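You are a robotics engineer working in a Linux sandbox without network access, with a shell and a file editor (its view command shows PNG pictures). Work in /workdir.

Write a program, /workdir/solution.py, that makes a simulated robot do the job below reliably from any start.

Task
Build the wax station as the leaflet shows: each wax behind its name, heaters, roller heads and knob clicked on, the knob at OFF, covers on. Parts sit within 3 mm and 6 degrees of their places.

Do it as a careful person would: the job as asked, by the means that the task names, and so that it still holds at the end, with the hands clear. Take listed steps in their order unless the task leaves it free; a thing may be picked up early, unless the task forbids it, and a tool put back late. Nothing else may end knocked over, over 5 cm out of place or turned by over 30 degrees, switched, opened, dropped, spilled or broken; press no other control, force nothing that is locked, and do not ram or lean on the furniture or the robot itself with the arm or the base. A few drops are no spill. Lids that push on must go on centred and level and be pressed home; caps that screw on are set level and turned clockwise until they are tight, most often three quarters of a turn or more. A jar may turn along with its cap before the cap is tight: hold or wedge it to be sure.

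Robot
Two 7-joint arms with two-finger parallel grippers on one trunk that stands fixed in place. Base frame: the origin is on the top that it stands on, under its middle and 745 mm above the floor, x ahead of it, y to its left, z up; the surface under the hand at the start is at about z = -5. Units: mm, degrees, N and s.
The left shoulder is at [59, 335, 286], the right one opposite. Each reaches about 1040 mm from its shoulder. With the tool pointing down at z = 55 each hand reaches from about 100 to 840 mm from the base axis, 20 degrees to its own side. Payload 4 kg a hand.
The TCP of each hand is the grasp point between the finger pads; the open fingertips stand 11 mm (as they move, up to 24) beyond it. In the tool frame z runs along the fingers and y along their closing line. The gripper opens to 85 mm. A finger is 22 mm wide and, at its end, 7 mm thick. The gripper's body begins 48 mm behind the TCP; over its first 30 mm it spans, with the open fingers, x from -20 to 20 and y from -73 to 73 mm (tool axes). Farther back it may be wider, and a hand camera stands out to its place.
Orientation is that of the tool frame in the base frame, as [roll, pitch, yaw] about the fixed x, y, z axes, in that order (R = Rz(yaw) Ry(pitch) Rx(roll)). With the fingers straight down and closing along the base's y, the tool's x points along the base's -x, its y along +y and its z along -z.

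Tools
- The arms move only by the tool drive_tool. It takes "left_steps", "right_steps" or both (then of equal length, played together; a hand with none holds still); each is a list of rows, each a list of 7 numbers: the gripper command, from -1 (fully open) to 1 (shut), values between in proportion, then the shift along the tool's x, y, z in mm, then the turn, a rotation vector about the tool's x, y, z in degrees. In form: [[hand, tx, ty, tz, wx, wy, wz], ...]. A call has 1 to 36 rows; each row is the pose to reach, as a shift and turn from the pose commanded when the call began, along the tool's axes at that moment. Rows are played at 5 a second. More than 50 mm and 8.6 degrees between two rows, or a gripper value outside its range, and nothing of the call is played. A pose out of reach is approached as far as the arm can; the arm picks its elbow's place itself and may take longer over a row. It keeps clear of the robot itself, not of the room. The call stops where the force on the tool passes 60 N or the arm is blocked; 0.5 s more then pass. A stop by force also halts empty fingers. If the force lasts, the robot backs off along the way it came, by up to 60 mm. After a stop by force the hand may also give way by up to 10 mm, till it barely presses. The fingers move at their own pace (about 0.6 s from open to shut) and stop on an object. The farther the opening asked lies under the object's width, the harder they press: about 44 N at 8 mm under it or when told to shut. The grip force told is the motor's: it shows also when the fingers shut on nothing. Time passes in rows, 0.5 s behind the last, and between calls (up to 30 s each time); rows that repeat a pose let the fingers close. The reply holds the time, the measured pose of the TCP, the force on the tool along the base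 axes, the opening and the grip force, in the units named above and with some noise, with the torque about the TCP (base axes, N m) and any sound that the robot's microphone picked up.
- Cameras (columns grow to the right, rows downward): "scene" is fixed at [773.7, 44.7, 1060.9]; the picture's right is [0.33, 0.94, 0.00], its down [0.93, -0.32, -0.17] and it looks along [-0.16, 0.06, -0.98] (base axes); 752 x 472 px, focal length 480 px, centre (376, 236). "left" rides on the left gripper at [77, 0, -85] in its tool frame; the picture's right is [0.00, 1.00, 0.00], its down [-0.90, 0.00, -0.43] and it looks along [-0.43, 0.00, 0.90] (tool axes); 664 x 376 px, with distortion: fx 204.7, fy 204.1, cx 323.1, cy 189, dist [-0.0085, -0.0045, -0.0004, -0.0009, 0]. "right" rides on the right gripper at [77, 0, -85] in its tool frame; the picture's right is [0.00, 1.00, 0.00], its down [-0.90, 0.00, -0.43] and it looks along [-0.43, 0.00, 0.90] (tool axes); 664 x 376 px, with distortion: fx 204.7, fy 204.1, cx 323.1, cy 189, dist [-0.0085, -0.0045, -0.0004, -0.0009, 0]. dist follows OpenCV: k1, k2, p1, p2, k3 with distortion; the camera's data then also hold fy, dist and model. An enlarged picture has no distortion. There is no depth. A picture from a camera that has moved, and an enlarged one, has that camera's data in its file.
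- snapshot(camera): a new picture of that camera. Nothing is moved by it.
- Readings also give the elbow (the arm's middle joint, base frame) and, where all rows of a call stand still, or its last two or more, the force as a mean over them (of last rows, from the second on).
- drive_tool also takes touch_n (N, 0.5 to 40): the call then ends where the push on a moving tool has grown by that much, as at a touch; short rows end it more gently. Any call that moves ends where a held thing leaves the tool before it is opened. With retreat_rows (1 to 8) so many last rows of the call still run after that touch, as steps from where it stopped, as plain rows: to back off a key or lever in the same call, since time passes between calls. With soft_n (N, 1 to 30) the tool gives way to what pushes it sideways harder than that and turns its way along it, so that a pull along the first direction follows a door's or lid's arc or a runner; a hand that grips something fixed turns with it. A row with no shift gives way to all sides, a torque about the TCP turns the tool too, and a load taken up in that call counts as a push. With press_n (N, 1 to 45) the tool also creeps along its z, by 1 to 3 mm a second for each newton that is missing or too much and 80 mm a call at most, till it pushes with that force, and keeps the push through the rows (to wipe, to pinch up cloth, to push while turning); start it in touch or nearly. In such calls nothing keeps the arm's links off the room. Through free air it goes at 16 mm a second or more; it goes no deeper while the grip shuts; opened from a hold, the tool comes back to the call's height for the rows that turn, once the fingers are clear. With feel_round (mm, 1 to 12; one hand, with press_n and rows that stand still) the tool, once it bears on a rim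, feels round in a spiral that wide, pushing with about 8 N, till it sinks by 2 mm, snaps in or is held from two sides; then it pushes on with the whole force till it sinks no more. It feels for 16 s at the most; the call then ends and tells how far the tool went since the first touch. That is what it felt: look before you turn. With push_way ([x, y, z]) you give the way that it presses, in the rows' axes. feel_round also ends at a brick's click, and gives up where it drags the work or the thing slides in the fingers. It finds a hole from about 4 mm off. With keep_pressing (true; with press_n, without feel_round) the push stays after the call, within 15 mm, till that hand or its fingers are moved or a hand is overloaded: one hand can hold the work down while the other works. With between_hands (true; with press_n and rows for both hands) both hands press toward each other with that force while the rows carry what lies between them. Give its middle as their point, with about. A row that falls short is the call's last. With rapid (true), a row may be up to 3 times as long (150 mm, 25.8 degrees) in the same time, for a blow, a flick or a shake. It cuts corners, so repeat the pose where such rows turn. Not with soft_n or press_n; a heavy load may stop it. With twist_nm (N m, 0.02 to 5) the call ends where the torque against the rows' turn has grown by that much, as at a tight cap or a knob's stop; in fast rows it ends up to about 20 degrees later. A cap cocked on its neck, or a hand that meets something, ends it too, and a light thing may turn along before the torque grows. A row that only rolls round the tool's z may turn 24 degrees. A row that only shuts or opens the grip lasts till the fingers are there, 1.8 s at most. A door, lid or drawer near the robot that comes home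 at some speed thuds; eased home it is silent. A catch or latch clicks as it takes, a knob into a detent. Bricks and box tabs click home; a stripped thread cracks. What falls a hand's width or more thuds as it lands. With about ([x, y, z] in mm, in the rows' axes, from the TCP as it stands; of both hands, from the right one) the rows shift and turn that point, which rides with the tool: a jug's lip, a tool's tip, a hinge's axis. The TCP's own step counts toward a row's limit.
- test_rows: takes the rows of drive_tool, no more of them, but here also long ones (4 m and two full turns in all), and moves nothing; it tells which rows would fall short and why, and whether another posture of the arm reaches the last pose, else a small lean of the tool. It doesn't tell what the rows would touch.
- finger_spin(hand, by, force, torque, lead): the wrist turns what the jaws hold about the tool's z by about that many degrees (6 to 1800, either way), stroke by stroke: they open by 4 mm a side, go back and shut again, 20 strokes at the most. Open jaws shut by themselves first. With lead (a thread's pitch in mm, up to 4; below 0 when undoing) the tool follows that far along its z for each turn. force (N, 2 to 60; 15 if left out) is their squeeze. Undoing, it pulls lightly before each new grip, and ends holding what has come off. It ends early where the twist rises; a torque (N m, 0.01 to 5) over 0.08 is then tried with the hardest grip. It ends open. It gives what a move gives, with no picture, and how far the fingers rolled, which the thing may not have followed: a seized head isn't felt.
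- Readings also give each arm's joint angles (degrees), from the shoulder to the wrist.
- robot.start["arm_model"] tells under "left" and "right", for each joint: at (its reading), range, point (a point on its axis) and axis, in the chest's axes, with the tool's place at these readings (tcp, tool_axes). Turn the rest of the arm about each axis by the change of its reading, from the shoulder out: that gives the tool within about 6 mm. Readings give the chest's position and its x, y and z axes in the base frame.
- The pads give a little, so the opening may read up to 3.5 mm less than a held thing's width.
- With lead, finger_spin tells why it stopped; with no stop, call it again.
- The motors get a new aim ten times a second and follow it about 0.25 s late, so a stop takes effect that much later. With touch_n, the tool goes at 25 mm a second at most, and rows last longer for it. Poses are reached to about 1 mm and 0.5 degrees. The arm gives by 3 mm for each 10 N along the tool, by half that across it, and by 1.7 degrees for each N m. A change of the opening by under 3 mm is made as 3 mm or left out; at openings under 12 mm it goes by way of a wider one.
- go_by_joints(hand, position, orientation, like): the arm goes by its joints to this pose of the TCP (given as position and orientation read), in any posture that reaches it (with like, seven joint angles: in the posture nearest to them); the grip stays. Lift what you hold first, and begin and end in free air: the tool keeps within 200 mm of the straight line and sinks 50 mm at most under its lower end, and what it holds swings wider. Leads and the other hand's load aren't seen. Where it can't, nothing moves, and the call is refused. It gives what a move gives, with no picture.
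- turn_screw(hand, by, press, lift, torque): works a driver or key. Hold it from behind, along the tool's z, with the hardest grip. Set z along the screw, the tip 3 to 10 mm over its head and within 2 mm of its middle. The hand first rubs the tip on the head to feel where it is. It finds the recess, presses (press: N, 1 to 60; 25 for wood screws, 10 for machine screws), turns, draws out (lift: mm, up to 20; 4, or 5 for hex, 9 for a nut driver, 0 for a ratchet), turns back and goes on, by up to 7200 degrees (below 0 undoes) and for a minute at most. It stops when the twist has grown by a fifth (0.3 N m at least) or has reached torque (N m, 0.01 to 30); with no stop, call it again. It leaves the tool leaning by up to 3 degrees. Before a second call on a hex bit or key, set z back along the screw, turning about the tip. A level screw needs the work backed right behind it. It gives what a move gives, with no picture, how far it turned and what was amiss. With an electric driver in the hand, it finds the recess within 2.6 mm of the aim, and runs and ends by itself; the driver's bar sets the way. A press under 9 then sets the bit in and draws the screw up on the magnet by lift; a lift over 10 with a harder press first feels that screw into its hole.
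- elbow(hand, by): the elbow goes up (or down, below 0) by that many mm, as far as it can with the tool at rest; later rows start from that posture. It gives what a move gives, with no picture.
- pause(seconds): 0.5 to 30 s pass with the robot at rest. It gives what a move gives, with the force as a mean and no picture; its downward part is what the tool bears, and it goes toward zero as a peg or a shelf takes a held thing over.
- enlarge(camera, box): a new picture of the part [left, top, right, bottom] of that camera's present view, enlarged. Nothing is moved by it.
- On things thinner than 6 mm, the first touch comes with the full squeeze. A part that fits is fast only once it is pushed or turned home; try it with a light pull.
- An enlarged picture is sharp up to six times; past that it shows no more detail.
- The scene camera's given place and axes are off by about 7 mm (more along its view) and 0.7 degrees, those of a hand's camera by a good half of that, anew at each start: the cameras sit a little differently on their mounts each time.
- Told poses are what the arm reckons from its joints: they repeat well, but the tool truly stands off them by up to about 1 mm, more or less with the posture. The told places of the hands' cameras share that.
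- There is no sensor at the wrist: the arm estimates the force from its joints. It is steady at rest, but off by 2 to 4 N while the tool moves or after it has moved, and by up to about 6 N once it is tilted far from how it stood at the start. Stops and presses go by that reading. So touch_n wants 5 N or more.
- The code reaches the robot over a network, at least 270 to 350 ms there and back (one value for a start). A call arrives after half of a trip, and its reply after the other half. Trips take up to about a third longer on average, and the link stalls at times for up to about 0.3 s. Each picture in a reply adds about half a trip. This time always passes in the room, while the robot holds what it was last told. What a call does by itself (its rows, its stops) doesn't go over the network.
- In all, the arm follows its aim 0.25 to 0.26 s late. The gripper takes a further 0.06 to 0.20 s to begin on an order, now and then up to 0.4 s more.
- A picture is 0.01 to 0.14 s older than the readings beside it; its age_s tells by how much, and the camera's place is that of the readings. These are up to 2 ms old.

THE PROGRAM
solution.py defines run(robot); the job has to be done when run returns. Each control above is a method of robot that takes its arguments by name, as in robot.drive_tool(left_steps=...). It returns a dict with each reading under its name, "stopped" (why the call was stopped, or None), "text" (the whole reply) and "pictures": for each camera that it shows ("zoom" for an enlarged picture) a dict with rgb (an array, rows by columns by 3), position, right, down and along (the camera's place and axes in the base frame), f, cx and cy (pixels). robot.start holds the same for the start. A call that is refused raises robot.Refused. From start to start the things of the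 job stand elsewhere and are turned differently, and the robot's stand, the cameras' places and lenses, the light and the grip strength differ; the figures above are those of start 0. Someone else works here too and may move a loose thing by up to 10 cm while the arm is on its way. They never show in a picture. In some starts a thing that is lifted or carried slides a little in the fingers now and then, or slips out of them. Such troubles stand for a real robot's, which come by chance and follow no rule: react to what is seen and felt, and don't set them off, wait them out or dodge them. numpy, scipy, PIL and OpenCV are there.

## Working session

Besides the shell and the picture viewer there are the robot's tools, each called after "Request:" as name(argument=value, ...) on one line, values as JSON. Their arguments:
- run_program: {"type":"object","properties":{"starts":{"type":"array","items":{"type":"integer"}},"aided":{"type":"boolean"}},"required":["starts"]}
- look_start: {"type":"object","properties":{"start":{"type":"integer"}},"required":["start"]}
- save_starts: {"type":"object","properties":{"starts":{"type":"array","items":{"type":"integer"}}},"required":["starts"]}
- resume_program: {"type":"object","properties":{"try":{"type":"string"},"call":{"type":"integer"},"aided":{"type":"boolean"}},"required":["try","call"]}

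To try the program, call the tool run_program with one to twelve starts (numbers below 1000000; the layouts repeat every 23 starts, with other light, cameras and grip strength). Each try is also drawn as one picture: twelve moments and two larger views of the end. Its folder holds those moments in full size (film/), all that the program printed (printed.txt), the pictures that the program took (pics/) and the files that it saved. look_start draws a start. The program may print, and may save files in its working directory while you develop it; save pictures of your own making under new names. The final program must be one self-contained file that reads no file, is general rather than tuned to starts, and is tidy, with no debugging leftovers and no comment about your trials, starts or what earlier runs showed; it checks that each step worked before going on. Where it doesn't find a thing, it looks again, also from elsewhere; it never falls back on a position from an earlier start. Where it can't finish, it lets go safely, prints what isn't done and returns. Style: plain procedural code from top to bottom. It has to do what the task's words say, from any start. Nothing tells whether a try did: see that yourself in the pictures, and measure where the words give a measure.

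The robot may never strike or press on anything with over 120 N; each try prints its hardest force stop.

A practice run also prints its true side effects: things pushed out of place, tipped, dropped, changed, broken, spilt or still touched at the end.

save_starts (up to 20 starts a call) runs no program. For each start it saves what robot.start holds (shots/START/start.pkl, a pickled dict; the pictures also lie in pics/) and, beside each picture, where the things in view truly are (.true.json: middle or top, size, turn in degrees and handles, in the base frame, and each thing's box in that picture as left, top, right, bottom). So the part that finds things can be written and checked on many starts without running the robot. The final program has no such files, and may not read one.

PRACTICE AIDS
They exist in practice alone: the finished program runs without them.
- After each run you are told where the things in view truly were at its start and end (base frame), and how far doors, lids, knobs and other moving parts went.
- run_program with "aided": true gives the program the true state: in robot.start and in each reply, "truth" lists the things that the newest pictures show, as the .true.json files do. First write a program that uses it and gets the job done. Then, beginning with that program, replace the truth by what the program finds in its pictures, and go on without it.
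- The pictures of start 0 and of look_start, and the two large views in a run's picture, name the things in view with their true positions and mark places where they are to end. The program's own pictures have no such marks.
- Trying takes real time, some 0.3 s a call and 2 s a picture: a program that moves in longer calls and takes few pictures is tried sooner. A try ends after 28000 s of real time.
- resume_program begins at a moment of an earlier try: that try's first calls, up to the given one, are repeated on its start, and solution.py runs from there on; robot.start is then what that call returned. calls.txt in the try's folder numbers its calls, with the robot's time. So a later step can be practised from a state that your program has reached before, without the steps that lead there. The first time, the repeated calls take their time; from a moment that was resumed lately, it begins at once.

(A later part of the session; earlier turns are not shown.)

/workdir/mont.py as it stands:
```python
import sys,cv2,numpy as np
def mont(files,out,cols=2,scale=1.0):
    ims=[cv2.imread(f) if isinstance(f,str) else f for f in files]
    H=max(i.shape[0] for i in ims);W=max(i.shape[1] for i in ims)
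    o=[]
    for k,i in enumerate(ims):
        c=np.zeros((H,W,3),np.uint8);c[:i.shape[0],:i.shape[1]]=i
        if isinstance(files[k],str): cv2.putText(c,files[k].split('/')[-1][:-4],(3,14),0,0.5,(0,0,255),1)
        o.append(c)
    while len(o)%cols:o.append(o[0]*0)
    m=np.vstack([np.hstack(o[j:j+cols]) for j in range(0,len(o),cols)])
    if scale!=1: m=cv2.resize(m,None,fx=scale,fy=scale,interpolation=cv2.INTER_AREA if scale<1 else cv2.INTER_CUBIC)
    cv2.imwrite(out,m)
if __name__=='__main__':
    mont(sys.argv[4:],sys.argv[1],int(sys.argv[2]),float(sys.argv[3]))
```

```bash
cd /workdir && cat src/85_steps.py; cat dev/trace.py dev/sub.py dev/m_plan.py dev/an.py
```

```text
# ----------------------------------------------------------------------------------------------
# Picking up, setting down and fitting.
# ----------------------------------------------------------------------------------------------

ENTRIES = dict(knob=10, heater=12, wax=73, head=8, cover=55)  # how far over its seat a part begins to engage
FIRST_STOPS = dict(knob=6, heater=7, wax=6, head=9.5, cover=5)  # a part that stops higher than this has caught on a rim
PUSHES = dict(knob=(22,), heater=(24, 36), wax=(10,), head=(18, 27, 35), cover=(8,))
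DRAG_N = 10
CLICKING = ("knob", "heater", "head")
PRESS_OPENINGS = dict(knob=0, heater=24, head=0)


def seat_pose(seat):
    return seat["on"]["part"]["pose"] @ seat["offset"]


def held_pose(job, hand):
    return tool_of(job, hand) @ job["held"][hand]["in_tool"]


def held_boxes(job):
    return joined([part_boxes(held["part"], held_pose(job, hand)) for hand, held in job["held"].items() if held])


def glance(job, hand, point, field=0.5):
    return look(job, hand, point, field * norm(point - carry(tool_of(job, hand), CAMERA_MOUNT[:3, 3])))


def view_from_above(job, point):
    """A view from the hand that is over the point, or from one that is sent there."""
    hand = min(HANDS, key=lambda one: norm(tool_of(job, one)[:3, 3] - point))
    if norm(carry(inv(tool_of(job, hand)), point) - 70 * Z) < 45:
        return glance(job, hand, point)
    for stance in CLOSE_STANCES:
        for view in look_round(job, nearer_hand(point), point, 90, [stance]):
            return view
    raise RuntimeError("no hand gets a view of the seat")


def check_neighbours(job, view):
    """Marks as lost the loose parts that the view should show but does not."""
    for part in job["parts"]:
        if part["state"] == "loose" and part["doubted"] < 2:
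            shape, blockers = SHAPES[part["kind"]], screens(job, part)
            _, _, _, scale, length = outline_in(view, shape, part["pose"], blockers)
            if length.sum() > 1.5 * sum(SIZES[part["kind"]]) and scale.min() > 0.7:
                pose, share = fit([view], shape, part["pose"], (2, 2, 0.3, 0.3, 0.3, 1), 3, blockers, axes=job["table"])
                if share < 0.4 or norm(middle_of(part, pose) - middle_of(part)) > 6:
                    DEBUG("neighbour", part["name"], share, middle_of(part, pose) - middle_of(part))
                    part.update(state="lost", doubted=part["doubted"] + 1)


def check_part(job, views, part):
    """Measures a loose part from close by; it is lost if it is no longer about there."""
    blockers, shape = screens(job, part), SHAPES[part["kind"]]
    standing = tilt_of(part["pose"]) < 1.5
    spread = (4, 4, 0.7, 0.01, 0.01, 4) if standing else (4, 4, 1, 1.5, 1.5, 3)
    pose, share = fit(views, shape, part["pose"], spread, 3, blockers, axes=job["table"])
    if standing and part["kind"] == "knob":
        pose, share = upright(job, views, part, pose, blockers)
    share = min(share, fit(views[-1:], shape, pose, (0.3,) * 6, 0.7, blockers)[1])
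    DEBUG("check", part["name"], step_between(part["pose"], pose), share)
    if share < (0.62 if part["kind"] == "heater" else 0.5):
        part["state"] = "lost"
        raise RuntimeError(f"the {part['name']} is not where it was")
    part["pose"] = pose


def check_hold(job, hand, view):
    """Measures how the part sits in the fingers. Tells whether it was seen.

    It may sit as gripped, slid a little, slid far or askew; the less likely a case, the better it has to fit.
    """
    held, tool = job["held"][hand], tool_of(job, hand)
    shape, spin = SHAPES[held["part"]["kind"]], 3 if held["part"]["kind"] == "knob" else 0.4
    first_view, first_pose = held["first_seen"]
    as_gripped = view["pose"] @ inv(first_view["pose"]) @ first_pose
    if view is not first_view and looks_the_same(first_view, view, shape, first_pose):
        held["in_tool"] = inv(tool) @ as_gripped
        return True
    pads = tool @ shift(8 * Z)
    near, far = [(grid(*span) + 2 * Z) @ tool[:3, :3].T for span in (((6, 0, 4), (0.5, 1, 1)), ((21, 0, 22), (1.5, 1, 2)))]
    readings = []
    for doubt, moves, pitches, (aside, along, tipped) in ((0.0, np.zeros((1, 3)), [0], (0.7, 0.5, 0.3)),
                                                          (0.08, near, [0], (1, 1, 0.3)),
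                                                          (0.11, far, [0], (2, 2, 0.3)),
                                                          (0.24, far, range(-40, 41, 2), (4, 4, 4))):
        guesses = []
        for pitch in pitches:
            pivoted = pads @ turn(pitch * Y) @ inv(pads) @ as_gripped
            scores = edge_scores([view], shape, pivoted, moves, 1.0)
            guesses.append((scores.max(), shift(moves[scores.argmax()]) @ pivoted))
        for guess in ranked(guesses)[:3]:
            pose, share = fit([view], shape, guess, (aside, 0.6, along, 0.3, tipped, spin), 2, axes=tool, slack=0.05)
            readings.append((share - doubt, pose))
    merit, pose = max(readings, key=lambda reading: reading[0])
    DEBUG("hold" if view is first_view else "slid", held["part"]["name"], step_between(as_gripped, pose), np.array([r[0] * 10 for r in readings]))
    if merit > 0.33:
        held["in_tool"] = inv(tool) @ pose
    return merit > 0.33


def move_dock(job, pose):
    change = pose @ inv(job["dock"]["pose"])
    for part in job["parts"]:
        if part["state"] == "set":
            part["pose"] = change @ part["pose"]


def check_dock(job, views):
    """Measures the dock again, and seeks it if it was moved."""
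    dock, shape = job["dock"], SHAPES["dock"]
    blockers = joined([held_boxes(job), screens(job, dock)])
    pose, share = fit(views, shape, dock["pose"], (2, 2, 1, 0.02, 0.02, 0.5), 3, blockers, slack=0.05)
    DEBUG("dock", step_between(dock["pose"], pose), share)
    if share < 0.6:
        views = [*views, look(job, "scene", dock["pose"][:3, 3], 260)]
        pose = search(views, shape, dock["pose"], (120, 120, 0), 40, 5, held_boxes(job))[0]
        pose, share = fit(views, shape, pose, (5, 5, 1, 0.02, 0.02, 2), 4, placed(pose @ inv(dock["pose"]), blockers))
        if share < 0.5:
            raise RuntimeError("the dock is not where it was")
    move_dock(job, pose)


def check_seat(job, view, seat):
    """Measures the dock and the part that offers the seat."""
    check_dock(job, [view])
    under = seat["on"]["part"]
    if under is not job["dock"]:
        blockers = joined([held_boxes(job), screens(job, under)])
        pose, share = fit([view], SHAPES[under["kind"]], under["pose"], (0.7, 0.7, 0.3, 0.1, 0.1, 0.7), 1.5, blockers, slack=0.05)
        DEBUG("seat", under["name"], step_between(under["pose"], pose), share)
        if share > 0.6:
            under["pose"] = pose


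def come_over(job, plan):
    """Takes the hand to where its approach begins, and checks there that all is as planned."""
    hand, part, tool = plan["hand"], plan["part"], plan["start"] @ plan["grasp"]["pose"]
    part["tried"].append(tool)
    travel(job, hand, tool @ shift(0, 0, -HOVER))
    already_lost = len(lost_parts(job))
    view = glance(job, hand, middle_of(part), 0.8)
    check_part(job, [view], part)
    check_neighbours(job, view)
    if len(lost_parts(job)) > already_lost or norm(middle_of(part) - middle_of(part, plan["start"])) > 5:
        part["tried"].pop()
        raise RuntimeError("something was moved")
    return view


def pick_up(job, plan):
    hand, part, grasp = plan["hand"], plan["part"], plan["grasp"]
    job["opening"][hand] = plan["openings"][0]
    views = [come_over(job, plan)]
    glide(job, hand, part["pose"] @ grasp["pose"] @ shift(0, 0, -grasp["bite"] - 12))
    views.append(glance(job, hand, middle_of(part)))
    check_part(job, views, part)
    tool = part["pose"] @ grasp["pose"]
    if feel_along(job, hand, [tool @ shift(0, 0, -grasp["bite"] - 6), tool]) and not is_at(job, hand, tool, 3.5):
        part["state"] = "lost"
        raise RuntimeError(f"the fingers met something at the {part['name']}")
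    set_opening(job, hand, grasp["span"] - 18)
    if not -6 < opening_of(job, hand) - grasp["span"] < 3:
        set_opening(job, hand, plan["openings"][0])
        part["state"] = "lost"
        raise RuntimeError(f"the fingers missed the {part['name']}")
    seen = inv(tool_of(job, hand)) @ part["pose"]
    centred = shift((seen @ grasp["pose"])[:3, 3] * (1, 0, 1)) @ inv(grasp["pose"])
    view = glance(job, hand, middle_of(part))
    held = job["held"][hand] = dict(part=part, grasp=grasp, in_tool=centred, first_seen=(view, tool_of(job, hand) @ centred))
    part["state"] = "held"
    if not check_hold(job, hand, view):
        let_go(job, hand, plan["openings"][0], "lost")
        raise RuntimeError(f"the {part['name']} does not sit squarely in the fingers")
    held["first_seen"] = view, held_pose(job, hand)
    if feel_along(job, hand, [shift(0, 0, 12) @ job["aim"][hand]], 10):
        let_go(job, hand, plan["openings"][0], "lost")
        raise RuntimeError(f"the {part['name']} does not come up")
    part["tried"].clear()


def ease_off(job, hand):
    """Takes back the push that a press or a touch has left."""
    for _ in range(3):
        if norm(force_on(job, hand)) > 9:
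            glide(job, hand, shift(force_on(job, hand) * GIVE_PER_NEWTON * 0.9) @ job["aim"][hand], 0.3)


def let_go(job, hand, opening, state):
    held = job["held"][hand]
    ease_off(job, hand)
    held["part"].update(state=state, pose=held_pose(job, hand))
    job["held"][hand] = None
    set_opening(job, hand, opening)


def withdraw(job, hand, distance=HOVER):
    glide(job, hand, job["aim"][hand] @ shift(0, 0, -distance))


def tool_for(job, hand, pose, height):
    """The tool pose that holds the part so high over that pose."""
    return shift(job["table"][:3, 2] * height) @ pose @ inv(job["held"][hand]["in_tool"])


def set_down(job, plan):
    hand, part, goal = plan["hand"], plan["part"], plan["goal"]
    travel(job, hand, tool_for(job, hand, goal, 25))
    check_hold(job, hand, glance(job, hand, middle_of(part, goal) + 25 * Z))
    if not feel_along(job, hand, [tool_for(job, hand, goal, height) for height in (14, -9)], 6):
        raise RuntimeError(f"the {part['name']} met no ground")
    let_go(job, hand, plan["openings"][1], "loose")
    part["pose"] = goal
    withdraw(job, hand)
    check_part(job, [glance(job, hand, middle_of(part))], part)


def drag(job, plan):
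    hand, part = plan["hand"], plan["part"]
    job["opening"][hand] = 0
    come_over(job, plan)
    tool = part["pose"] @ plan["grasp"]["pose"]
    glide(job, hand, shift(12 * Z) @ tool)
    part["state"] = "lost"
    if feel_along(job, hand, [shift(-15 * Z) @ tool], 6):
        move = shift((plan["goal"] - plan["start"])[:3, 3])
        press(job, hand, DRAG_N, rows_along([job["aim"][hand], move @ job["aim"][hand]], 0.15))
        ease_off(job, hand)
    withdraw(job, hand)


def height_over(job, hand, goal):
    return (inv(goal) @ held_pose(job, hand))[2, 3]


def press(job, hand, force, poses=None, **options):
    """Presses straight down, on the spot or through the poses."""
    down = (-job["table"][:3, 2] @ job["aim"][hand][:3, :3]).round(4).tolist()
    drive(job, hand, poses or [job["aim"][hand]] * 4, press_n=force, push_way=down, **options)


def line_up(job, hand, seat, twist):
    """Brings the held part to just over its seat, measuring both in the same pictures."""
    part = job["held"][hand]["part"]
    entry = ENTRIES[part["kind"]]
    for attempt in range(4):
        mouth = carry(seat_pose(seat), entry * Z)
        view = glance(job, hand, (mouth + middle_of(part, held_pose(job, hand))) / 2, 0.6)
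        if not check_hold(job, hand, view):
            raise RuntimeError(f"the {part['name']} has shifted in the fingers")
        check_seat(job, view, seat)
        if norm(carry(seat_pose(seat), entry * Z) - mouth) > 6:
            travel(job, hand, tool_for(job, hand, seat_pose(seat) @ twist, entry + 30))
        tool = tool_for(job, hand, seat_pose(seat) @ twist, entry + 7)
        if attempt and is_at(job, hand, tool, 3):
            break
        glide(job, hand, tool, 0.3)


def lower_in(job, hand, seat, twist):
    """Lowers the held part onto its seat, feeling round if it catches. Tells whether it got there."""
    kind, goal = job["held"][hand]["part"]["kind"], seat_pose(seat) @ twist
    feel_along(job, hand, [tool_for(job, hand, goal, height) for height in (ENTRIES[kind] + 4, -8)])
    DEBUG("touch", step_between(goal, held_pose(job, hand)))
    if height_over(job, hand, goal) > FIRST_STOPS[kind]:
        press(job, hand, 12, feel_round=3)
        DEBUG("felt", step_between(goal, held_pose(job, hand)))
    return height_over(job, hand, goal) < FIRST_STOPS[kind]


def press_home(job, part):
    """Pushes on the part's top with the fingertips. Tells whether it clicked or is all the way down."""
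    kind, clicks = part["kind"], job["clicks"]
    opening = PRESS_OPENINGS[kind]

    def cost(hand, tool):
        room = least_gap(placed(tool, hand_boxes(opening)[2:]), obstacles(job, hand, part))
        way = step_between(job["aim"][hand], tool)
        return reach_cost(hand, tool, 30, 5) + 20 * max(0, 6 - room) + 0.1 * norm(way)

    stances = [(hand, part["pose"] @ tool_at((0, 0, SIZES[kind][2] + fingertip(opening)), yaw))
               for hand in HANDS for yaw in range(0, 360, 30 if kind == "knob" else 180)]
    hand, tool = min(stances, key=lambda stance: cost(*stance))
    job["opening"][hand] = opening
    travel(job, hand, tool @ shift(0, 0, -18))
    if not feel_along(job, hand, [tool @ shift(0, 0, 6)]):
        withdraw(job, hand, 45)
        return job["clicks"] > clicks
    DEBUG("top touch", step_between(tool, tool_of(job, hand)))
    for force in (30, 45):
        if job["clicks"] == clicks:
            press(job, hand, force)
            DEBUG("top press", force, step_between(tool, tool_of(job, hand)), job["clicks"] - clicks)
    if job["clicks"] == clicks:
        glide(job, hand, job["aim"][hand] @ shift(0, 0, 3.5), 0.05, touch_n=10)
    height = -step_between(tool, tool_of(job, hand))[2]
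    ease_off(job, hand)
    withdraw(job, hand, 45)
    return job["clicks"] > clicks or abs(height) < FIRST_STOPS[kind] / 4


def seen_on(job, views, seat, part):
    """The part's pose on or just over the seat, if the views show it there."""
    shape, blockers = SHAPES[part["kind"]], screens(job, part)
    rise = 4 if part["kind"] in CLICKING else 0
    guess = search(views, shape, seat_pose(seat) @ shift(rise * Z), (3, 3, rise), 4, 0.7, blockers)[0]
    pose, share = fit(views, shape, guess, (1, 1, 0.3 + rise, 0.2, 0.2, 2), 1, blockers, slack=0.05 * len(views))
    votes, voters = colour_votes(views, paint_of(part), carry(pose, TOP_POINTS[part["kind"]]), 1)
    DEBUG("sits", part["name"], step_between(seat_pose(seat), pose), share, votes.sum() / max(voters.sum(), 1))
    return pose if share > 0.48 and votes.sum() > 0.5 * voters.sum() else None


def fit_on(job, plan, seat):
    hand, part, kind = plan["hand"], plan["part"], plan["part"]["kind"]
    twist = turn([0, 0, 180 * (plan["goal"][:3, 0] @ seat_pose(seat)[:3, 0] < 0)])
    travel(job, hand, tool_for(job, hand, seat_pose(seat) @ twist, ENTRIES[kind] + 30))
    clicks = job["clicks"]
    for _ in range(3):
        line_up(job, hand, seat, twist)
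        if lower_in(job, hand, seat, twist) or job["clicks"] > clicks:
            break
        glide(job, hand, tool_for(job, hand, seat_pose(seat) @ twist, ENTRIES[kind] + 20), 0.3)
    else:
        raise RuntimeError(f"the {part['name']} does not go onto its seat")
    for force in PUSHES[kind]:
        if job["clicks"] == clicks:
            press(job, hand, force)
            DEBUG("pressed", force, height_over(job, hand, seat_pose(seat)), job["clicks"] - clicks)
    let_go(job, hand, plan["openings"][1], "set")
    part["pose"] = seat_pose(seat)
    seat.update(part=part, done=kind in CLICKING and job["clicks"] > clicks)
    withdraw(job, hand, plan["grasp"]["bite"] + 30)


def secure(job, seat):
    """Presses the part on this seat home if it is one that clicks, or else checks how it sits."""
    part, kind = seat["part"], seat["part"]["kind"]
    if not (kind in CLICKING and press_home(job, part)):
        view = view_from_above(job, carry(part["pose"], SIZES[kind][2] * 0.8 * Z))
        check_seat(job, view, seat)
        pose = seen_on(job, [view], seat, part)
        if pose is None:
            part["state"], seat["part"] = "lost", None
            raise RuntimeError(f"the {part['name']} is not on its seat")
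        miss = step_between(seat_pose(seat), pose)
        if kind in ("knob", "heater") or norm(miss[:2]) > 2.2 or norm(miss[3:]) > 4.5:
            part["state"], part["pose"], seat["part"] = "loose", pose, None
        if kind in CLICKING or seat["part"] is None:
            raise RuntimeError(f"the {part['name']} is not home")
    seat["done"] = True



# ---- development only ----
import pickle, time, os, traceback
np.set_printoptions(precision=2,suppress=True,linewidth=170)
VIEWS=[];TAG=['']
_look=look
def look(job,camera,point,radius):
    v=_look(job,camera,point,radius);v['n']=len(VIEWS);v['tag']=TAG[0];v['call']=NCALL[0]
    k={a:v[a] for a in('told','pose','f','centre','blockers','camera','tool','n','tag','call')}
    k['png']=cv2.imencode('.png',v['rgb'])[1];k['width']={h:opening_of(job,h) for h in HANDS}
    k['state']=pickle.dumps({**{a:job[a] for a in job if a not in('robot','reading','views','cameras')},'held':{h:H and dict(H,first_seen=None) for h,H in job['held'].items()}})
    VIEWS.append(k);return v
_call=call;NCALL=[0];CALLS=open('mycalls.txt','w')
def call(job,control,**kw):
    r=_call(job,control,**kw);NCALL[0]+=1
    h=kw.get('hand') or ('left' if 'left_steps' in kw else 'right' if 'right_steps' in kw else None)
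    if h and h+'_position' in r:
        ex={k:v for k,v in r.items() if not k.startswith(('left_','right_','chest','text','truth','pictures','time_s','stopped ')) and 'joints allow' not in k and v is not None}
        print(NCALL[0],r['time_s'],control,h,len(kw.get(h+'_steps',[])),{k:v for k,v in kw.items() if 'steps' not in k and k!='hand'},r[h+'_position'],r[h+'_orientation'],'F',r[h+'_wrist_force'],'w',r[h+'_width'],'j',np.round(r[h+'_joint angles']).astype(int).tolist(),ex or '',file=CALLS,flush=True)
    else: print(NCALL[0],control,kw if control!='test_rows' else '','view',len(VIEWS),file=CALLS,flush=True)
    return r
def dump(job):
    pickle.dump(dict(views=VIEWS,job={a:job[a] for a in job if a not in('robot','views')}),open('log.pkl','wb'))
DBG=open('debug.txt','w');T0=time.time();JOB=[None]
def DEBUG(*a):
    t=JOB[0]['reading']['time_s'] if JOB[0] else 0
    print(f'c{NCALL[0]} v{len(VIEWS)-1} t{t:.0f} r{time.time()-T0:.0f}',*[round(float(x),2) if isinstance(x,(float,np.floating)) else '['+' '.join('%.1f'%y for y in x.ravel())+']' if isinstance(x,np.ndarray) else x for x in a],file=DBG,flush=True)
_new_job=new_job
def new_job(robot):
    JOB[0]=_new_job(robot);return JOB[0]
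import builtins
TROUBLES=[0];MAXT=99
def print(*a,**k):
    builtins.print(*a,**k)
    if 'file' not in k and str(a[0]).strip():
        DEBUG('!!',*a);TROUBLES[0]+=1
        if TROUBLES[0]>MAXT: raise SystemError('too many troubles')
_work_on=work_on
def work_on(job,seats):
    pickle.dump({a:job[a] for a in job if a!='robot'},open(f'state{NCALL[0]}.pkl','wb'));return _work_on(job,seats)
RESUME=None
def resumed(robot):
    job=JOB[0]=pickle.load(open('/workdir/runs/%s/state%d.pkl'%RESUME,'rb'));job['robot']=robot;NCALL[0]=RESUME[1]
    for p in job['parts']: p.setdefault('tried',[])
    for a,b in zip(sum(job['steps'],[]),sum(new_seats(job['dock'],WAXES),[])): 
        a['offset']=b['offset']
        if a['part']: a['part']['pose']=seat_pose(a)
    for seats in job['steps']: fill(job,seats)
    recover(job)
    for hand in HANDS: rest(job,hand)
_run=run
def run(robot):
    try: (resumed if RESUME else _run)(robot)
    except Exception: traceback.print_exc(file=DBG);DBG.flush();builtins.print('CRASH')
    finally: dump(JOB[0])
def sub(p,a,b):
    import glob
    p=glob.glob(f'/workdir/src/{p}*')[0] if not p.startswith(('src','dev')) else p
    s=open(p).read();assert s.count(a)==1,(p,a,s.count(a));open(p,'w').write(s.replace(a,b))
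def between(p,a,b,new):
    import glob
    p=glob.glob(f'/workdir/src/{p}*')[0] if not p.startswith(('src','dev')) else p
    s=open(p).read();i=s.index(a);j=s.index(b,i) if b else len(s);open(p,'w').write(s[:i]+new+s[j:])
# offline: plan the whole job from a state (run dir with state pickles, or survey log)
exec(open('/workdir/dev/util.py').read())
def DEBUG(*a):
    if str(a[0]).startswith('PLAN'): print(' ',*[round(float(x),1) if isinstance(x,(float,np.floating)) else x.round().astype(int).tolist() if isinstance(x,np.ndarray) else x for x in a],'%.1fs'%(time.time()-T0[0]))
T0=[0]
def hop(job,hand,goal):
    poses=route(job,hand,goal);job['aim'][hand]=goal
def pick_up(job,plan):
    h=plan['hand'];job['aim'][OTHER[h]]=RESTS[OTHER[h]];job['opening'][h]=job['reading'][h+'_width']=plan['openings'][0]
    t=plan['start']@plan['grasp']['pose'];hop(job,h,t@shift(0,0,-HOVER));job['aim'][h]=shift(0,0,12)@t
    job['held'][h]=dict(part=plan['part'],in_tool=inv(plan['grasp']['pose']));plan['part']['state']='held';job['reading'][h+'_width']=plan['grasp']['span']
def put(job,plan,up,back):
    h=plan['hand'];hop(job,h,tool_for(job,h,plan['goal'],up));job['aim'][h]=tool_for(job,h,plan['goal'],0)@shift(0,0,-back)
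    job['held'][h]=None;plan['part'].update(state='loose',pose=plan['goal'])
def drag(job,plan): plan['part']['pose']=plan['goal']
def set_down(job,plan): put(job,plan,25,HOVER)
def fit_on(job,plan,seat):
    put(job,plan,ENTRIES[plan['part']['kind']]+30,plan['grasp']['bite']+30);plan['part']['state']='set';seat.update(part=plan['part'],done=True)
for run in sys.argv[1:]:
    f=sorted(glob.glob(f'/workdir/runs/{run}*/state*.pkl')+glob.glob(f'/workdir/dev/states/{run}.pkl'),key=lambda f:(len(f),f))[0]
    job=pickle.load(open(f,'rb'));print(f);job['aim']=dict(RESTS)
    for p in job['parts']: p['tried']=[]
    for seats in job['steps']:
        for _ in range(14):
            undone=[s for s in seats if not s['done'] and s['on']['part'] is not None]
            if not undone: break
            T0[0]=time.time()
            try: work_on(job,undone)
            except RuntimeError as e:
                print('  !!!!',e);job['held']=dict.fromkeys(HANDS);break
# usage: an.py run-prefix [context]  prints only the unusual lines of debug.txt
import sys,re,glob
import numpy as np
ctx=int(sys.argv[2]) if len(sys.argv)>2 else 0
for d in sorted(glob.glob(f'/workdir/runs/{sys.argv[1]}*')):
    try: L=[re.sub(r' r\d+ ',' ',l.rstrip()) for l in open(d+'/debug.txt')]
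    except OSError: continue
    print('==',d.split('/')[-1],L[0][L[0].find(' ['):] if "['honey', 'rose', 'aloe', 'azure']" not in L[0] else '');show=set();began=False
    for i,l in enumerate(L):
        w=l.split();A=[np.array(x.split(),float) for x in re.findall(r'\[([-\d. ]+)\]',l)]
        k=w[3] if len(w)>3 else ''
        bad=False
        if not re.match(r'c\d+ v',l): bad=True
        elif k=='!!':
            bad=True
            if 'built' not in l: show|=set(range(i-ctx,i))
        elif k=='PLAN': began=True;bad=w[4]=='move' or float(re.search(r'(left|right) ([\d.]+)',l)[2])>55
        elif k=='check': bad=float(w[-1])<.6 or abs(A[0]).max()>3
        elif k=='hold': bad=A[1].max()<4.8 or abs(A[0]).max()>2
        elif k=='dock': bad=float(w[-1])<.7 or abs(A[0]).max()>2.2
        elif k=='seat': bad=abs(A[0]).max()>1.3 and float(w[-1])>.6
        elif k=='touch': bad=A[0][2]>8 or abs(A[0][:2]).max()>1.5 or A[0][2]<-1.6
        elif k=='sits': bad=float(w[-2])<.56 or abs(A[0]).max()>1.5 or float(w[-1])<.8
        elif k in('felt','neighbour','note','slid'): bad=True
        elif k=='top': bad=(w[5]=='45' and w[-1]=='0') or abs(A[0]).max()>3
        elif k=='pressed' or i==0: pass
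        else: bad=(began and float(w[-1])>.45) or .49<float(w[-1])<.64
        if bad: show.add(i)
    for i in sorted(show): print(L[i].replace('Trying again, as ','')[:130])
```

```bash
cd /workdir && ls runs | tail -12; ls runs/017_start21 runs/018*; cat dev/util.py dev/v.py; cat runs/018*/debug.txt | cut -c1-160 | head -60
```

```text
012_start2
013_start2
014_start2
015_start17
015_start22
015_start6
016_start2
017_start20
017_start21
017_start7
017_start9
018_start21
runs/017_start21:
calls.txt
debug.txt
film
film.png
log.pkl
mycalls.txt
pics
printed.txt
solution.py
state121.pkl
state145.pkl
state165.pkl
state185.pkl
state204.pkl
state225.pkl
state241.pkl
state263.pkl
state278.pkl
state96.pkl

runs/018_start21:
calls.txt
debug.txt
film
film.png
log.pkl
mycalls.txt
pics
printed.txt
solution.py
state263.pkl
state291.pkl
state317.pkl
state345.pkl
state372.pkl
state400.pkl
state418.pkl
state438.pkl
state455.pkl
state472.pkl
state475.pkl
state495.pkl
import os
os.environ['OPENBLAS_NUM_THREADS']='1'
import pickle,glob,sys,json,time,os
import numpy as np
np.set_printoptions(precision=2,suppress=True,linewidth=170)
sys.path.insert(0,'/workdir')
from mont import mont
for _f in sorted(glob.glob('/workdir/src/*.py')): exec(compile(open(_f).read(),_f,'exec'))
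CAM0=shift(77,0,-85)@turn([0,-25.5,0])@turn([0,0,90])
def oldviews(run):
    L=pickle.load(open(glob.glob(f'/workdir/runs/{run}*/log.pkl')[0],'rb'));out=[]
    for n,kw,r in L:
        if n=='enlarge':
            v=make_view(r['pictures']['zoom']);h=kw['camera']
            v.update(hand=h,tool=r['tool'].get(h),tools=r['tool'],width=r['width'].get(h),widths=r['width'],truth=r.get('truth'));out.append(v)
    return out
def draw(v,items,blockers=None,up=1):
    im=cv2.resize(v['rgb'][...,::-1],None,fx=up,fy=up,interpolation=cv2.INTER_CUBIC).copy()
    for sh,T in items:
        o=outline_in(v,sh,T,NO_BOXES if blockers is None else blockers)
        for p in o[1]:
            q=((p+.5)*up-.5).round().astype(int); im[q[1],q[0]]=(255,255,0)
            if up>1: cv2.circle(im,tuple(map(int,q)),1,(255,255,0),-1)
    return im
def drawboxes(im,v,boxes,col=(0,255,255)):
    for b in boxes:
        C=np.array(list(itertools.product((-1,1),repeat=3)))
        P=(C*b[3,:3])@b[:3,:3].T+b[:3,3];uv,d=project(v,P)
        for i in range(8):
            for j in range(i):
                if np.abs(C[i]-C[j]).sum()==2 and d[i]>5 and d[j]>5: cv2.line(im,tuple(map(int,uv[i])),tuple(map(int,uv[j])),col,1,cv2.LINE_AA)
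    return im
def shapefit(build,par,free,obs,reaches,spread=(3,3,3,2,2,2),blk=None,quiet=False):
    """obs: list of [views, pose]; refines par[free] and poses"""
    from scipy.spatial import cKDTree
    for reach in reaches:
        sh=build(par);shs=[build({**par,k:par[k]+.02}) for k in free]
        Hs=np.eye(len(free))*1;gs=np.zeros(len(free));qs=[]
        for n,o in enumerate(obs):
            B=NO_BOXES if blk is None else blk[n]
            if len(o)<3:o.append(o[1])
            o[1],q=fit(o[0],sh,o[2],spread,reach,B,slack=.01 if len(o[0])==1 else .3,start=o[1]);qs.append(q)
            nv=len(o[0]);N=len(free)+6+3*nv
            H=np.diag(np.r_[np.zeros(len(free)),1/np.square(spread),np.full(3*nv,1/.3**2)]);g=np.zeros(N)
            Rw=np.kron(np.eye(2),o[2][:3,:3]);a=len(free)
            H[a:a+6,a:a+6]=Rw.T@H[a:a+6,a:a+6]@Rw;g[a:a+6]=-H[a:a+6,a:a+6]@step_between(o[2],o[1])
            for k,v in enumerate(o[0]):
                m=match_edges(v,sh,o[1],reach,B)
                if m is None: continue
                miss=edge_misses(v,m,o[1]);flat=(m['goal']-v['centre'])/v['f']
                push=np.c_[m['normals'],-(m['normals']*flat).sum(1)]@v['pose'][:3,:3].T;po=push@o[1][:3,:3]
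                J=np.zeros((len(miss),N))
                for i,s in enumerate(shs):
                    P,D=edge_samples(s,.5)[:2]
                    if 'tree' not in s: s['tree']=cKDTree(P)
                    j=s['tree'].query(m['own'])[1];e=P[j]-m['own'];e-=D[j]*(e*D[j]).sum(1)[:,None];e[norm(e,axis=1)>.1]=0
                    J[:,i]=(e*po).sum(1)/.02
                J[:,a:a+3]=po;J[:,a+3:a+6]=np.radians(np.cross(m['own'],po));J[:,a+6+3*k:a+9+3*k]=push
                w=m['sure']*m['length']/10/(.01+(.4/m['scale'])**2)/(1+(miss/(.6*np.maximum(reach,2/m['scale'])))**2)**2
                H+=J.T@(J*w[:,None]);g+=J.T@(miss*w)
            K=H[:a,a:]@inv(H[a:,a:]);Hs+=H[:a,:a]-K@H[a:,:a];gs+=g[:a]-K@g[a:]
        d=np.linalg.solve(Hs,gs);sd=np.sqrt(np.diag(inv(Hs)))
        for k,x in zip(free,d):par[k]+=x
    print('q',np.round(qs,2));print({k:(round(float(par[k]),2),round(float(s),2)) for k,s in zip(free,sd)})
    return par
def loadrun(run):
    L=pickle.load(open(sorted(glob.glob(f'/workdir/runs/{run}/log.pkl'))[-1],'rb'));return L
def mkview(k,correction=None):
    t=k['told'];v=make_view(dict(rgb=cv2.imdecode(k['png'],1),position=t[:3,3],right=t[:3,0],down=t[:3,1],along=t[:3,2],f=k['f'],cx=k['centre'][0]+.5,cy=k['centre'][1]+.5),blockers=k['blockers'])
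    v.update({a:k[a] for a in k if a not in('png',)})
    if correction: v['pose']=t@correction[k['camera']]
    return v
def drawmatch(v,sh,T,blk=NO_BOXES,size=420,rad=38):
    c,d=project(v,carry(T,sh['edges'][0].min(0)/2+sh['edges'][0].max(0)/2));s=size/2/(rad*v['f']/d)
    M=np.array([[s,0,size/2-s*c[0]],[0,s,size/2-s*c[1]]]);im=cv2.warpAffine(v['rgb'][...,::-1],M,(size,size),flags=cv2.INTER_CUBIC)
    m=match_edges(v,sh,T,.5,blk)
    if m is None: return im
    ok=(abs(edge_misses(v,m,T))<np.maximum(.4,1/m['scale']))*np.minimum(2*m['sure'],1)
    for p,o in zip(project(v,carry(T,m['own']))[0],ok): cv2.circle(im,tuple(map(int,(M@[*p,1]).round())),1,(0,int(255*o),int(255*(1-o))),-1)
    return im
# usage: v.py run view...   draws the state's parts over the views (state of the next view = after the fit)
exec(open('/workdir/dev/util.py').read())
L=loadrun(sys.argv[1]+'*');ims=[]
for a in sys.argv[2:]:
    n=int(a.rstrip('r'));k=L['views'][n];v=mkview(k)
    J=pickle.loads(k['state'])
    items=[]
    if not a.endswith('r'):
        items=[(SHAPES[p['kind']],p['pose']) for p in J['parts'] if p['state'] in('loose','set')]
        h=k['camera']
        if h!='scene' and J['held'][h]: items.append((SHAPES[J['held'][h]['part']['kind']],k['tool']@J['held'][h]['in_tool']))
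    im=draw(v,items);cv2.putText(im,str(n),(5,25),0,.8,(0,0,255),2);ims.append(im)
H=max(i.shape[0] for i in ims);W=max(i.shape[1] for i in ims);c=2 if len(ims)>1 else 1
out=np.zeros((H*((len(ims)+c-1)//c),W*c,3),np.uint8)
for i,im in enumerate(ims): out[i//c*H:i//c*H+im.shape[0],i%c*W:i%c*W+im.shape[1]]=im
if os.path.exists('pics/a.png'): os.remove('pics/a.png')
cv2.imwrite('pics/a.png',out);print(out.shape)
c263 v-1 t520 r621 PLAN move heater left 13.5 [20, 20] None [-37.9 123.9 118.1] [-298.9 61.0 0.4 -0.4 -126.9 -127.1]
c270 v0 t541 r642 check heater [0.3 0.0 0.9 0.7 -0.2 -1.1] 1.0
c291 v5 t582 r707 dock [0.7 -0.4 0.6 -0.0 0.0 -0.2] 0.82
c291 v5 t582 r709 heater 1 [418.7 -314.3 20.3] 90.1 1.19 0.99
c291 v5 t582 r710 PLAN move heater left 13.5 [20, 20] None [-8.5 -104.5 -110.2] [-299.9 61.1 -0.9 -0.4 127.1 126.8]
c296 v6 t601 r733 check heater [-0.3 -0.0 0.7 -0.5 -0.1 0.0] 1.0
c317 v11 t643 r797 dock [-0.1 0.1 -0.0 -0.0 0.0 -0.0] 0.84
c317 v11 t643 r799 heater 1 [418.6 -314.3 20.2] 90.07 1.19 0.99
c317 v11 t643 r799 PLAN move heater left 13.5 [20, 20] None [-34.1 -84.3 -96.0] [-299.9 61.0 -0.9 -0.3 127.1 126.8]
c322 v12 t663 r826 check heater [-0.4 0.1 0.8 -0.3 -0.1 0.2] 1.0
c345 v17 t707 r893 dock [0.1 -0.0 0.0 -0.0 0.0 0.0] 0.83
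c345 v17 t707 r893 heater 0 [370.5 -318.0 41.0] 0.05 0.35 0.21
c345 v17 t707 r894 heater 1 [417.5 -314.9 20.3] 90.09 1.19 0.99
c345 v17 t707 r895 PLAN move heater left 13.5 [20, 20] None [-91.0 -26.8 -2.5] [-302.0 62.3 -0.9 1.8 126.0 125.7]
c350 v18 t725 r916 check heater [0.1 0.2 1.3 -0.2 0.0 0.7] 0.98
c372 v23 t769 r982 dock [-0.1 -0.1 0.0 -0.0 -0.0 0.0] 0.83
c372 v23 t769 r983 heater 0 [370.1 -333.6 37.0] 0.05 0.0 0.0
c372 v23 t769 r983 heater 0 [420.0 -365.0 38.7] 0.05 0.0 0.0
c372 v23 t769 r984 heater 1 [417.0 -315.7 20.4] 90.06 1.19 0.99
c372 v23 t769 r985 PLAN move heater left 13.5 [20, 20] None [-74.4 32.6 54.4] [-303.1 63.0 -0.8 2.5 125.6 125.4]
c378 v24 t790 r1008 check heater [0.0 0.0 1.2 0.1 0.1 0.4] 0.87
c383 v24 t800 r1028 !! Trying again, as stopped in row 1 (left hand): the force on the tool passed its limit at 60 N (the readings are from after the stop); the
c400 v29 t835 r1076 dock [0.1 -0.0 0.1 -0.0 -0.0 0.0] 0.85
c400 v29 t835 r1078 heater 1 [417.3 -317.0 20.3] 90.08 1.19 0.99
c400 v29 t835 r1078 PLAN move heater right 13.5 [20, 20] None [-87.3 -61.0 -38.7] [-304.4 63.0 -0.9 2.2 125.7 125.4]
c402 v30 t843 r1088 check heater [-0.0 -0.1 0.2 0.1 0.1 0.8] 1.0
c418 v35 t870 r1133 dock [-0.2 -0.0 -0.1 -0.0 -0.0 -0.1] 0.83
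c418 v35 t870 r1133 heater 0 [429.1 -305.1 46.4] 177.13 0.44 0.26
c418 v35 t870 r1134 heater 0 [376.6 -323.5 38.8] 0.05 0.0 0.0
c418 v35 t870 r1134 heater 0 [430.4 -369.3 34.7] 0.05 0.0 0.0
c418 v35 t870 r1135 heater 1 [416.9 -317.4 20.3] 90.06 1.19 0.99
c418 v35 t870 r1135 PLAN move heater right 13.5 [20, 20] None [-90.9 21.1 -1.6] [-304.9 55.2 -0.8 2.9 125.4 125.2]
c422 v36 t884 r1150 check heater [-0.1 0.2 -0.2 0.6 0.1 1.0] 1.0
c438 v41 t911 r1187 dock [0.2 0.1 -0.1 -0.0 -0.0 0.0] 0.84
c438 v41 t911 r1188 heater 0 [429.2 -304.6 46.5] 176.96 0.42 0.24
c438 v41 t911 r1188 heater 0 [376.8 -322.7 39.6] 0.05 0.23 0.1
c438 v41 t911 r1188 heater 0 [440.7 -314.7 43.2] 177.04 0.39 0.23
c438 v41 t911 r1189 heater 1 [417.1 -316.8 20.4] 90.09 1.19 0.99
c438 v41 t911 r1190 PLAN move heater right 19.32 [20, 20] None [-64.3 -102.8 -88.4] [-304.4 55.0 -0.7 2.8 125.5 125.2]
c440 v42 t918 r1197 check heater [-0.1 -0.1 0.4 0.1 -0.1 0.3] 0.97
c455 v47 t942 r1238 dock [0.2 -0.1 0.1 -0.0 -0.0 0.0] 0.85
c455 v47 t942 r1238 heater 0 [429.6 -296.1 45.3] 176.76 0.42 0.24
c455 v47 t942 r1239 heater 1 [418.0 -307.1 20.2] 90.07 1.19 0.99
c455 v47 t942 r1240 PLAN move heater right 13.5 [20, 20] None [-78.7 -82.7 -63.7] [-275.2 64.2 -0.9 2.5 125.7 125.4]
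c457 v48 t950 r1248 check heater [-0.0 -0.4 0.5 -0.0 -0.1 0.2] 1.0
c472 v53 t976 r1287 dock [-0.0 -0.0 0.1 -0.0 -0.0 0.0] 0.84
c472 v53 t976 r1288 heater 0 [378.7 -309.6 46.9] 177.04 0.27 0.17
c472 v53 t976 r1289 heater 1 [416.9 -306.9 20.3] 90.04 1.19 0.99
c472 v53 t976 r1289 PLAN move heater left 154.33 [70, 84] 30 [-46.7 46.7 80.9] [-307.9 49.7 -20.2 0.0 0.0 -119.8]
c475 v53 t987 r1300 !! Trying again, as the left hand finds no free way.
c475 v53 t987 r1301 PLAN move heater left 186.36 [70, 84] 30 [-46.7 -46.7 -80.9] [191.9 101.5 -20.3 0.0 -0.0 60.2]
c480 v54 t1002 r1315 check heater [-0.4 0.5 0.2 1.0 0.0 0.4] 1.0
c482 v55 t1004 r1317 check heater [0.2 0.0 0.2 -0.3 0.0 0.2] 0.98
c485 v56 t1009 r1325 hold heater [-0.2 0.0 -0.1 -0.1 -0.1 0.0] [9.3 8.5 8.2 6.5 6.5 6.5]
c494 v58 t1028 r1356 check heater [-0.3 0.2 0.7 0.0 0.0 -0.3] 0.86
c495 v58 t1030 r1358 PLAN fit heater honey left 17.44 [58, 58] 30 [0.0 -8.0 0.0]
c497 v59 t1035 r1363 check heater [0.5 -0.2 0.0 0.0 -0.0 0.2] 0.94
c499 v60 t1037 r1366 check heater [-0.0 -0.0 -0.1 0.0 -0.0 -0.0] 0.95
c502 v61 t1042 r1374 hold heater [-0.1 -0.6 -0.1 0.1 -0.1 0.0] [8.5 7.7 7.4 6.1 5.9 5.0]
c506 v62 t1050 r1389 dock [-0.6 1.0 0.1 -0.0 -0.0 0.2] 0.74
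```

Request:
look_start(start=21)

```text
time_s: 0.0
left_position: [400.1, 225.5, 340.7]
left_orientation: [180.0, -0.1, 179.9]
left_wrist_force: [0.0, 0.0, 0.0]
left_torque: [0.0, 0.0, 0.0]
left_width: 85.3
left_finger_force: 0.1
left_joint angles: [-40.1, 34.2, -95.9, 91.9, 33.9, 91.7, 124.2]
left_elbow: [229.1, 488.0, 637.1]
right_position: [448.0, -104.9, 312.6]
right_orientation: [180.0, 0.0, -179.9]
right_wrist_force: [0.0, 0.0, 0.0]
right_torque: [0.0, 0.0, 0.0]
right_width: 85.3
right_finger_force: 0.0
right_joint angles: [7.8, 22.8, -33.4, 80.8, 12.6, 80.1, 138.7]
right_elbow: [218.9, -315.0, 675.1]
chest position: [-0.0, -0.1, 285.9]
chest axes: [[1.0, 0.0, 0.0], [0.0, 1.0, 0.0], [0.0, 0.0, 1.0]]
pictures: runs/019_start21/pics/000_scene.png, runs/019_start21/pics/000_right.png, runs/019_start21/pics/000_left.png
```

View /workdir/runs/019_start21/pics/000_scene.png

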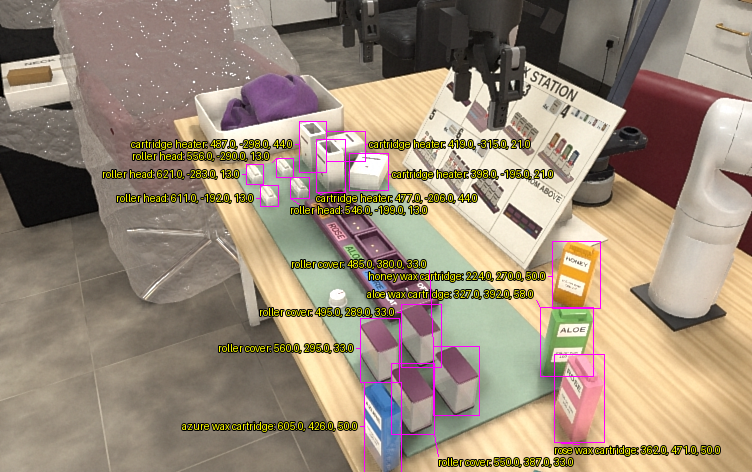

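```bash
cd /workdir && python3 dev/v.py 018 1r 2r 3r 4r
```

```text
(754, 1328, 3)
```

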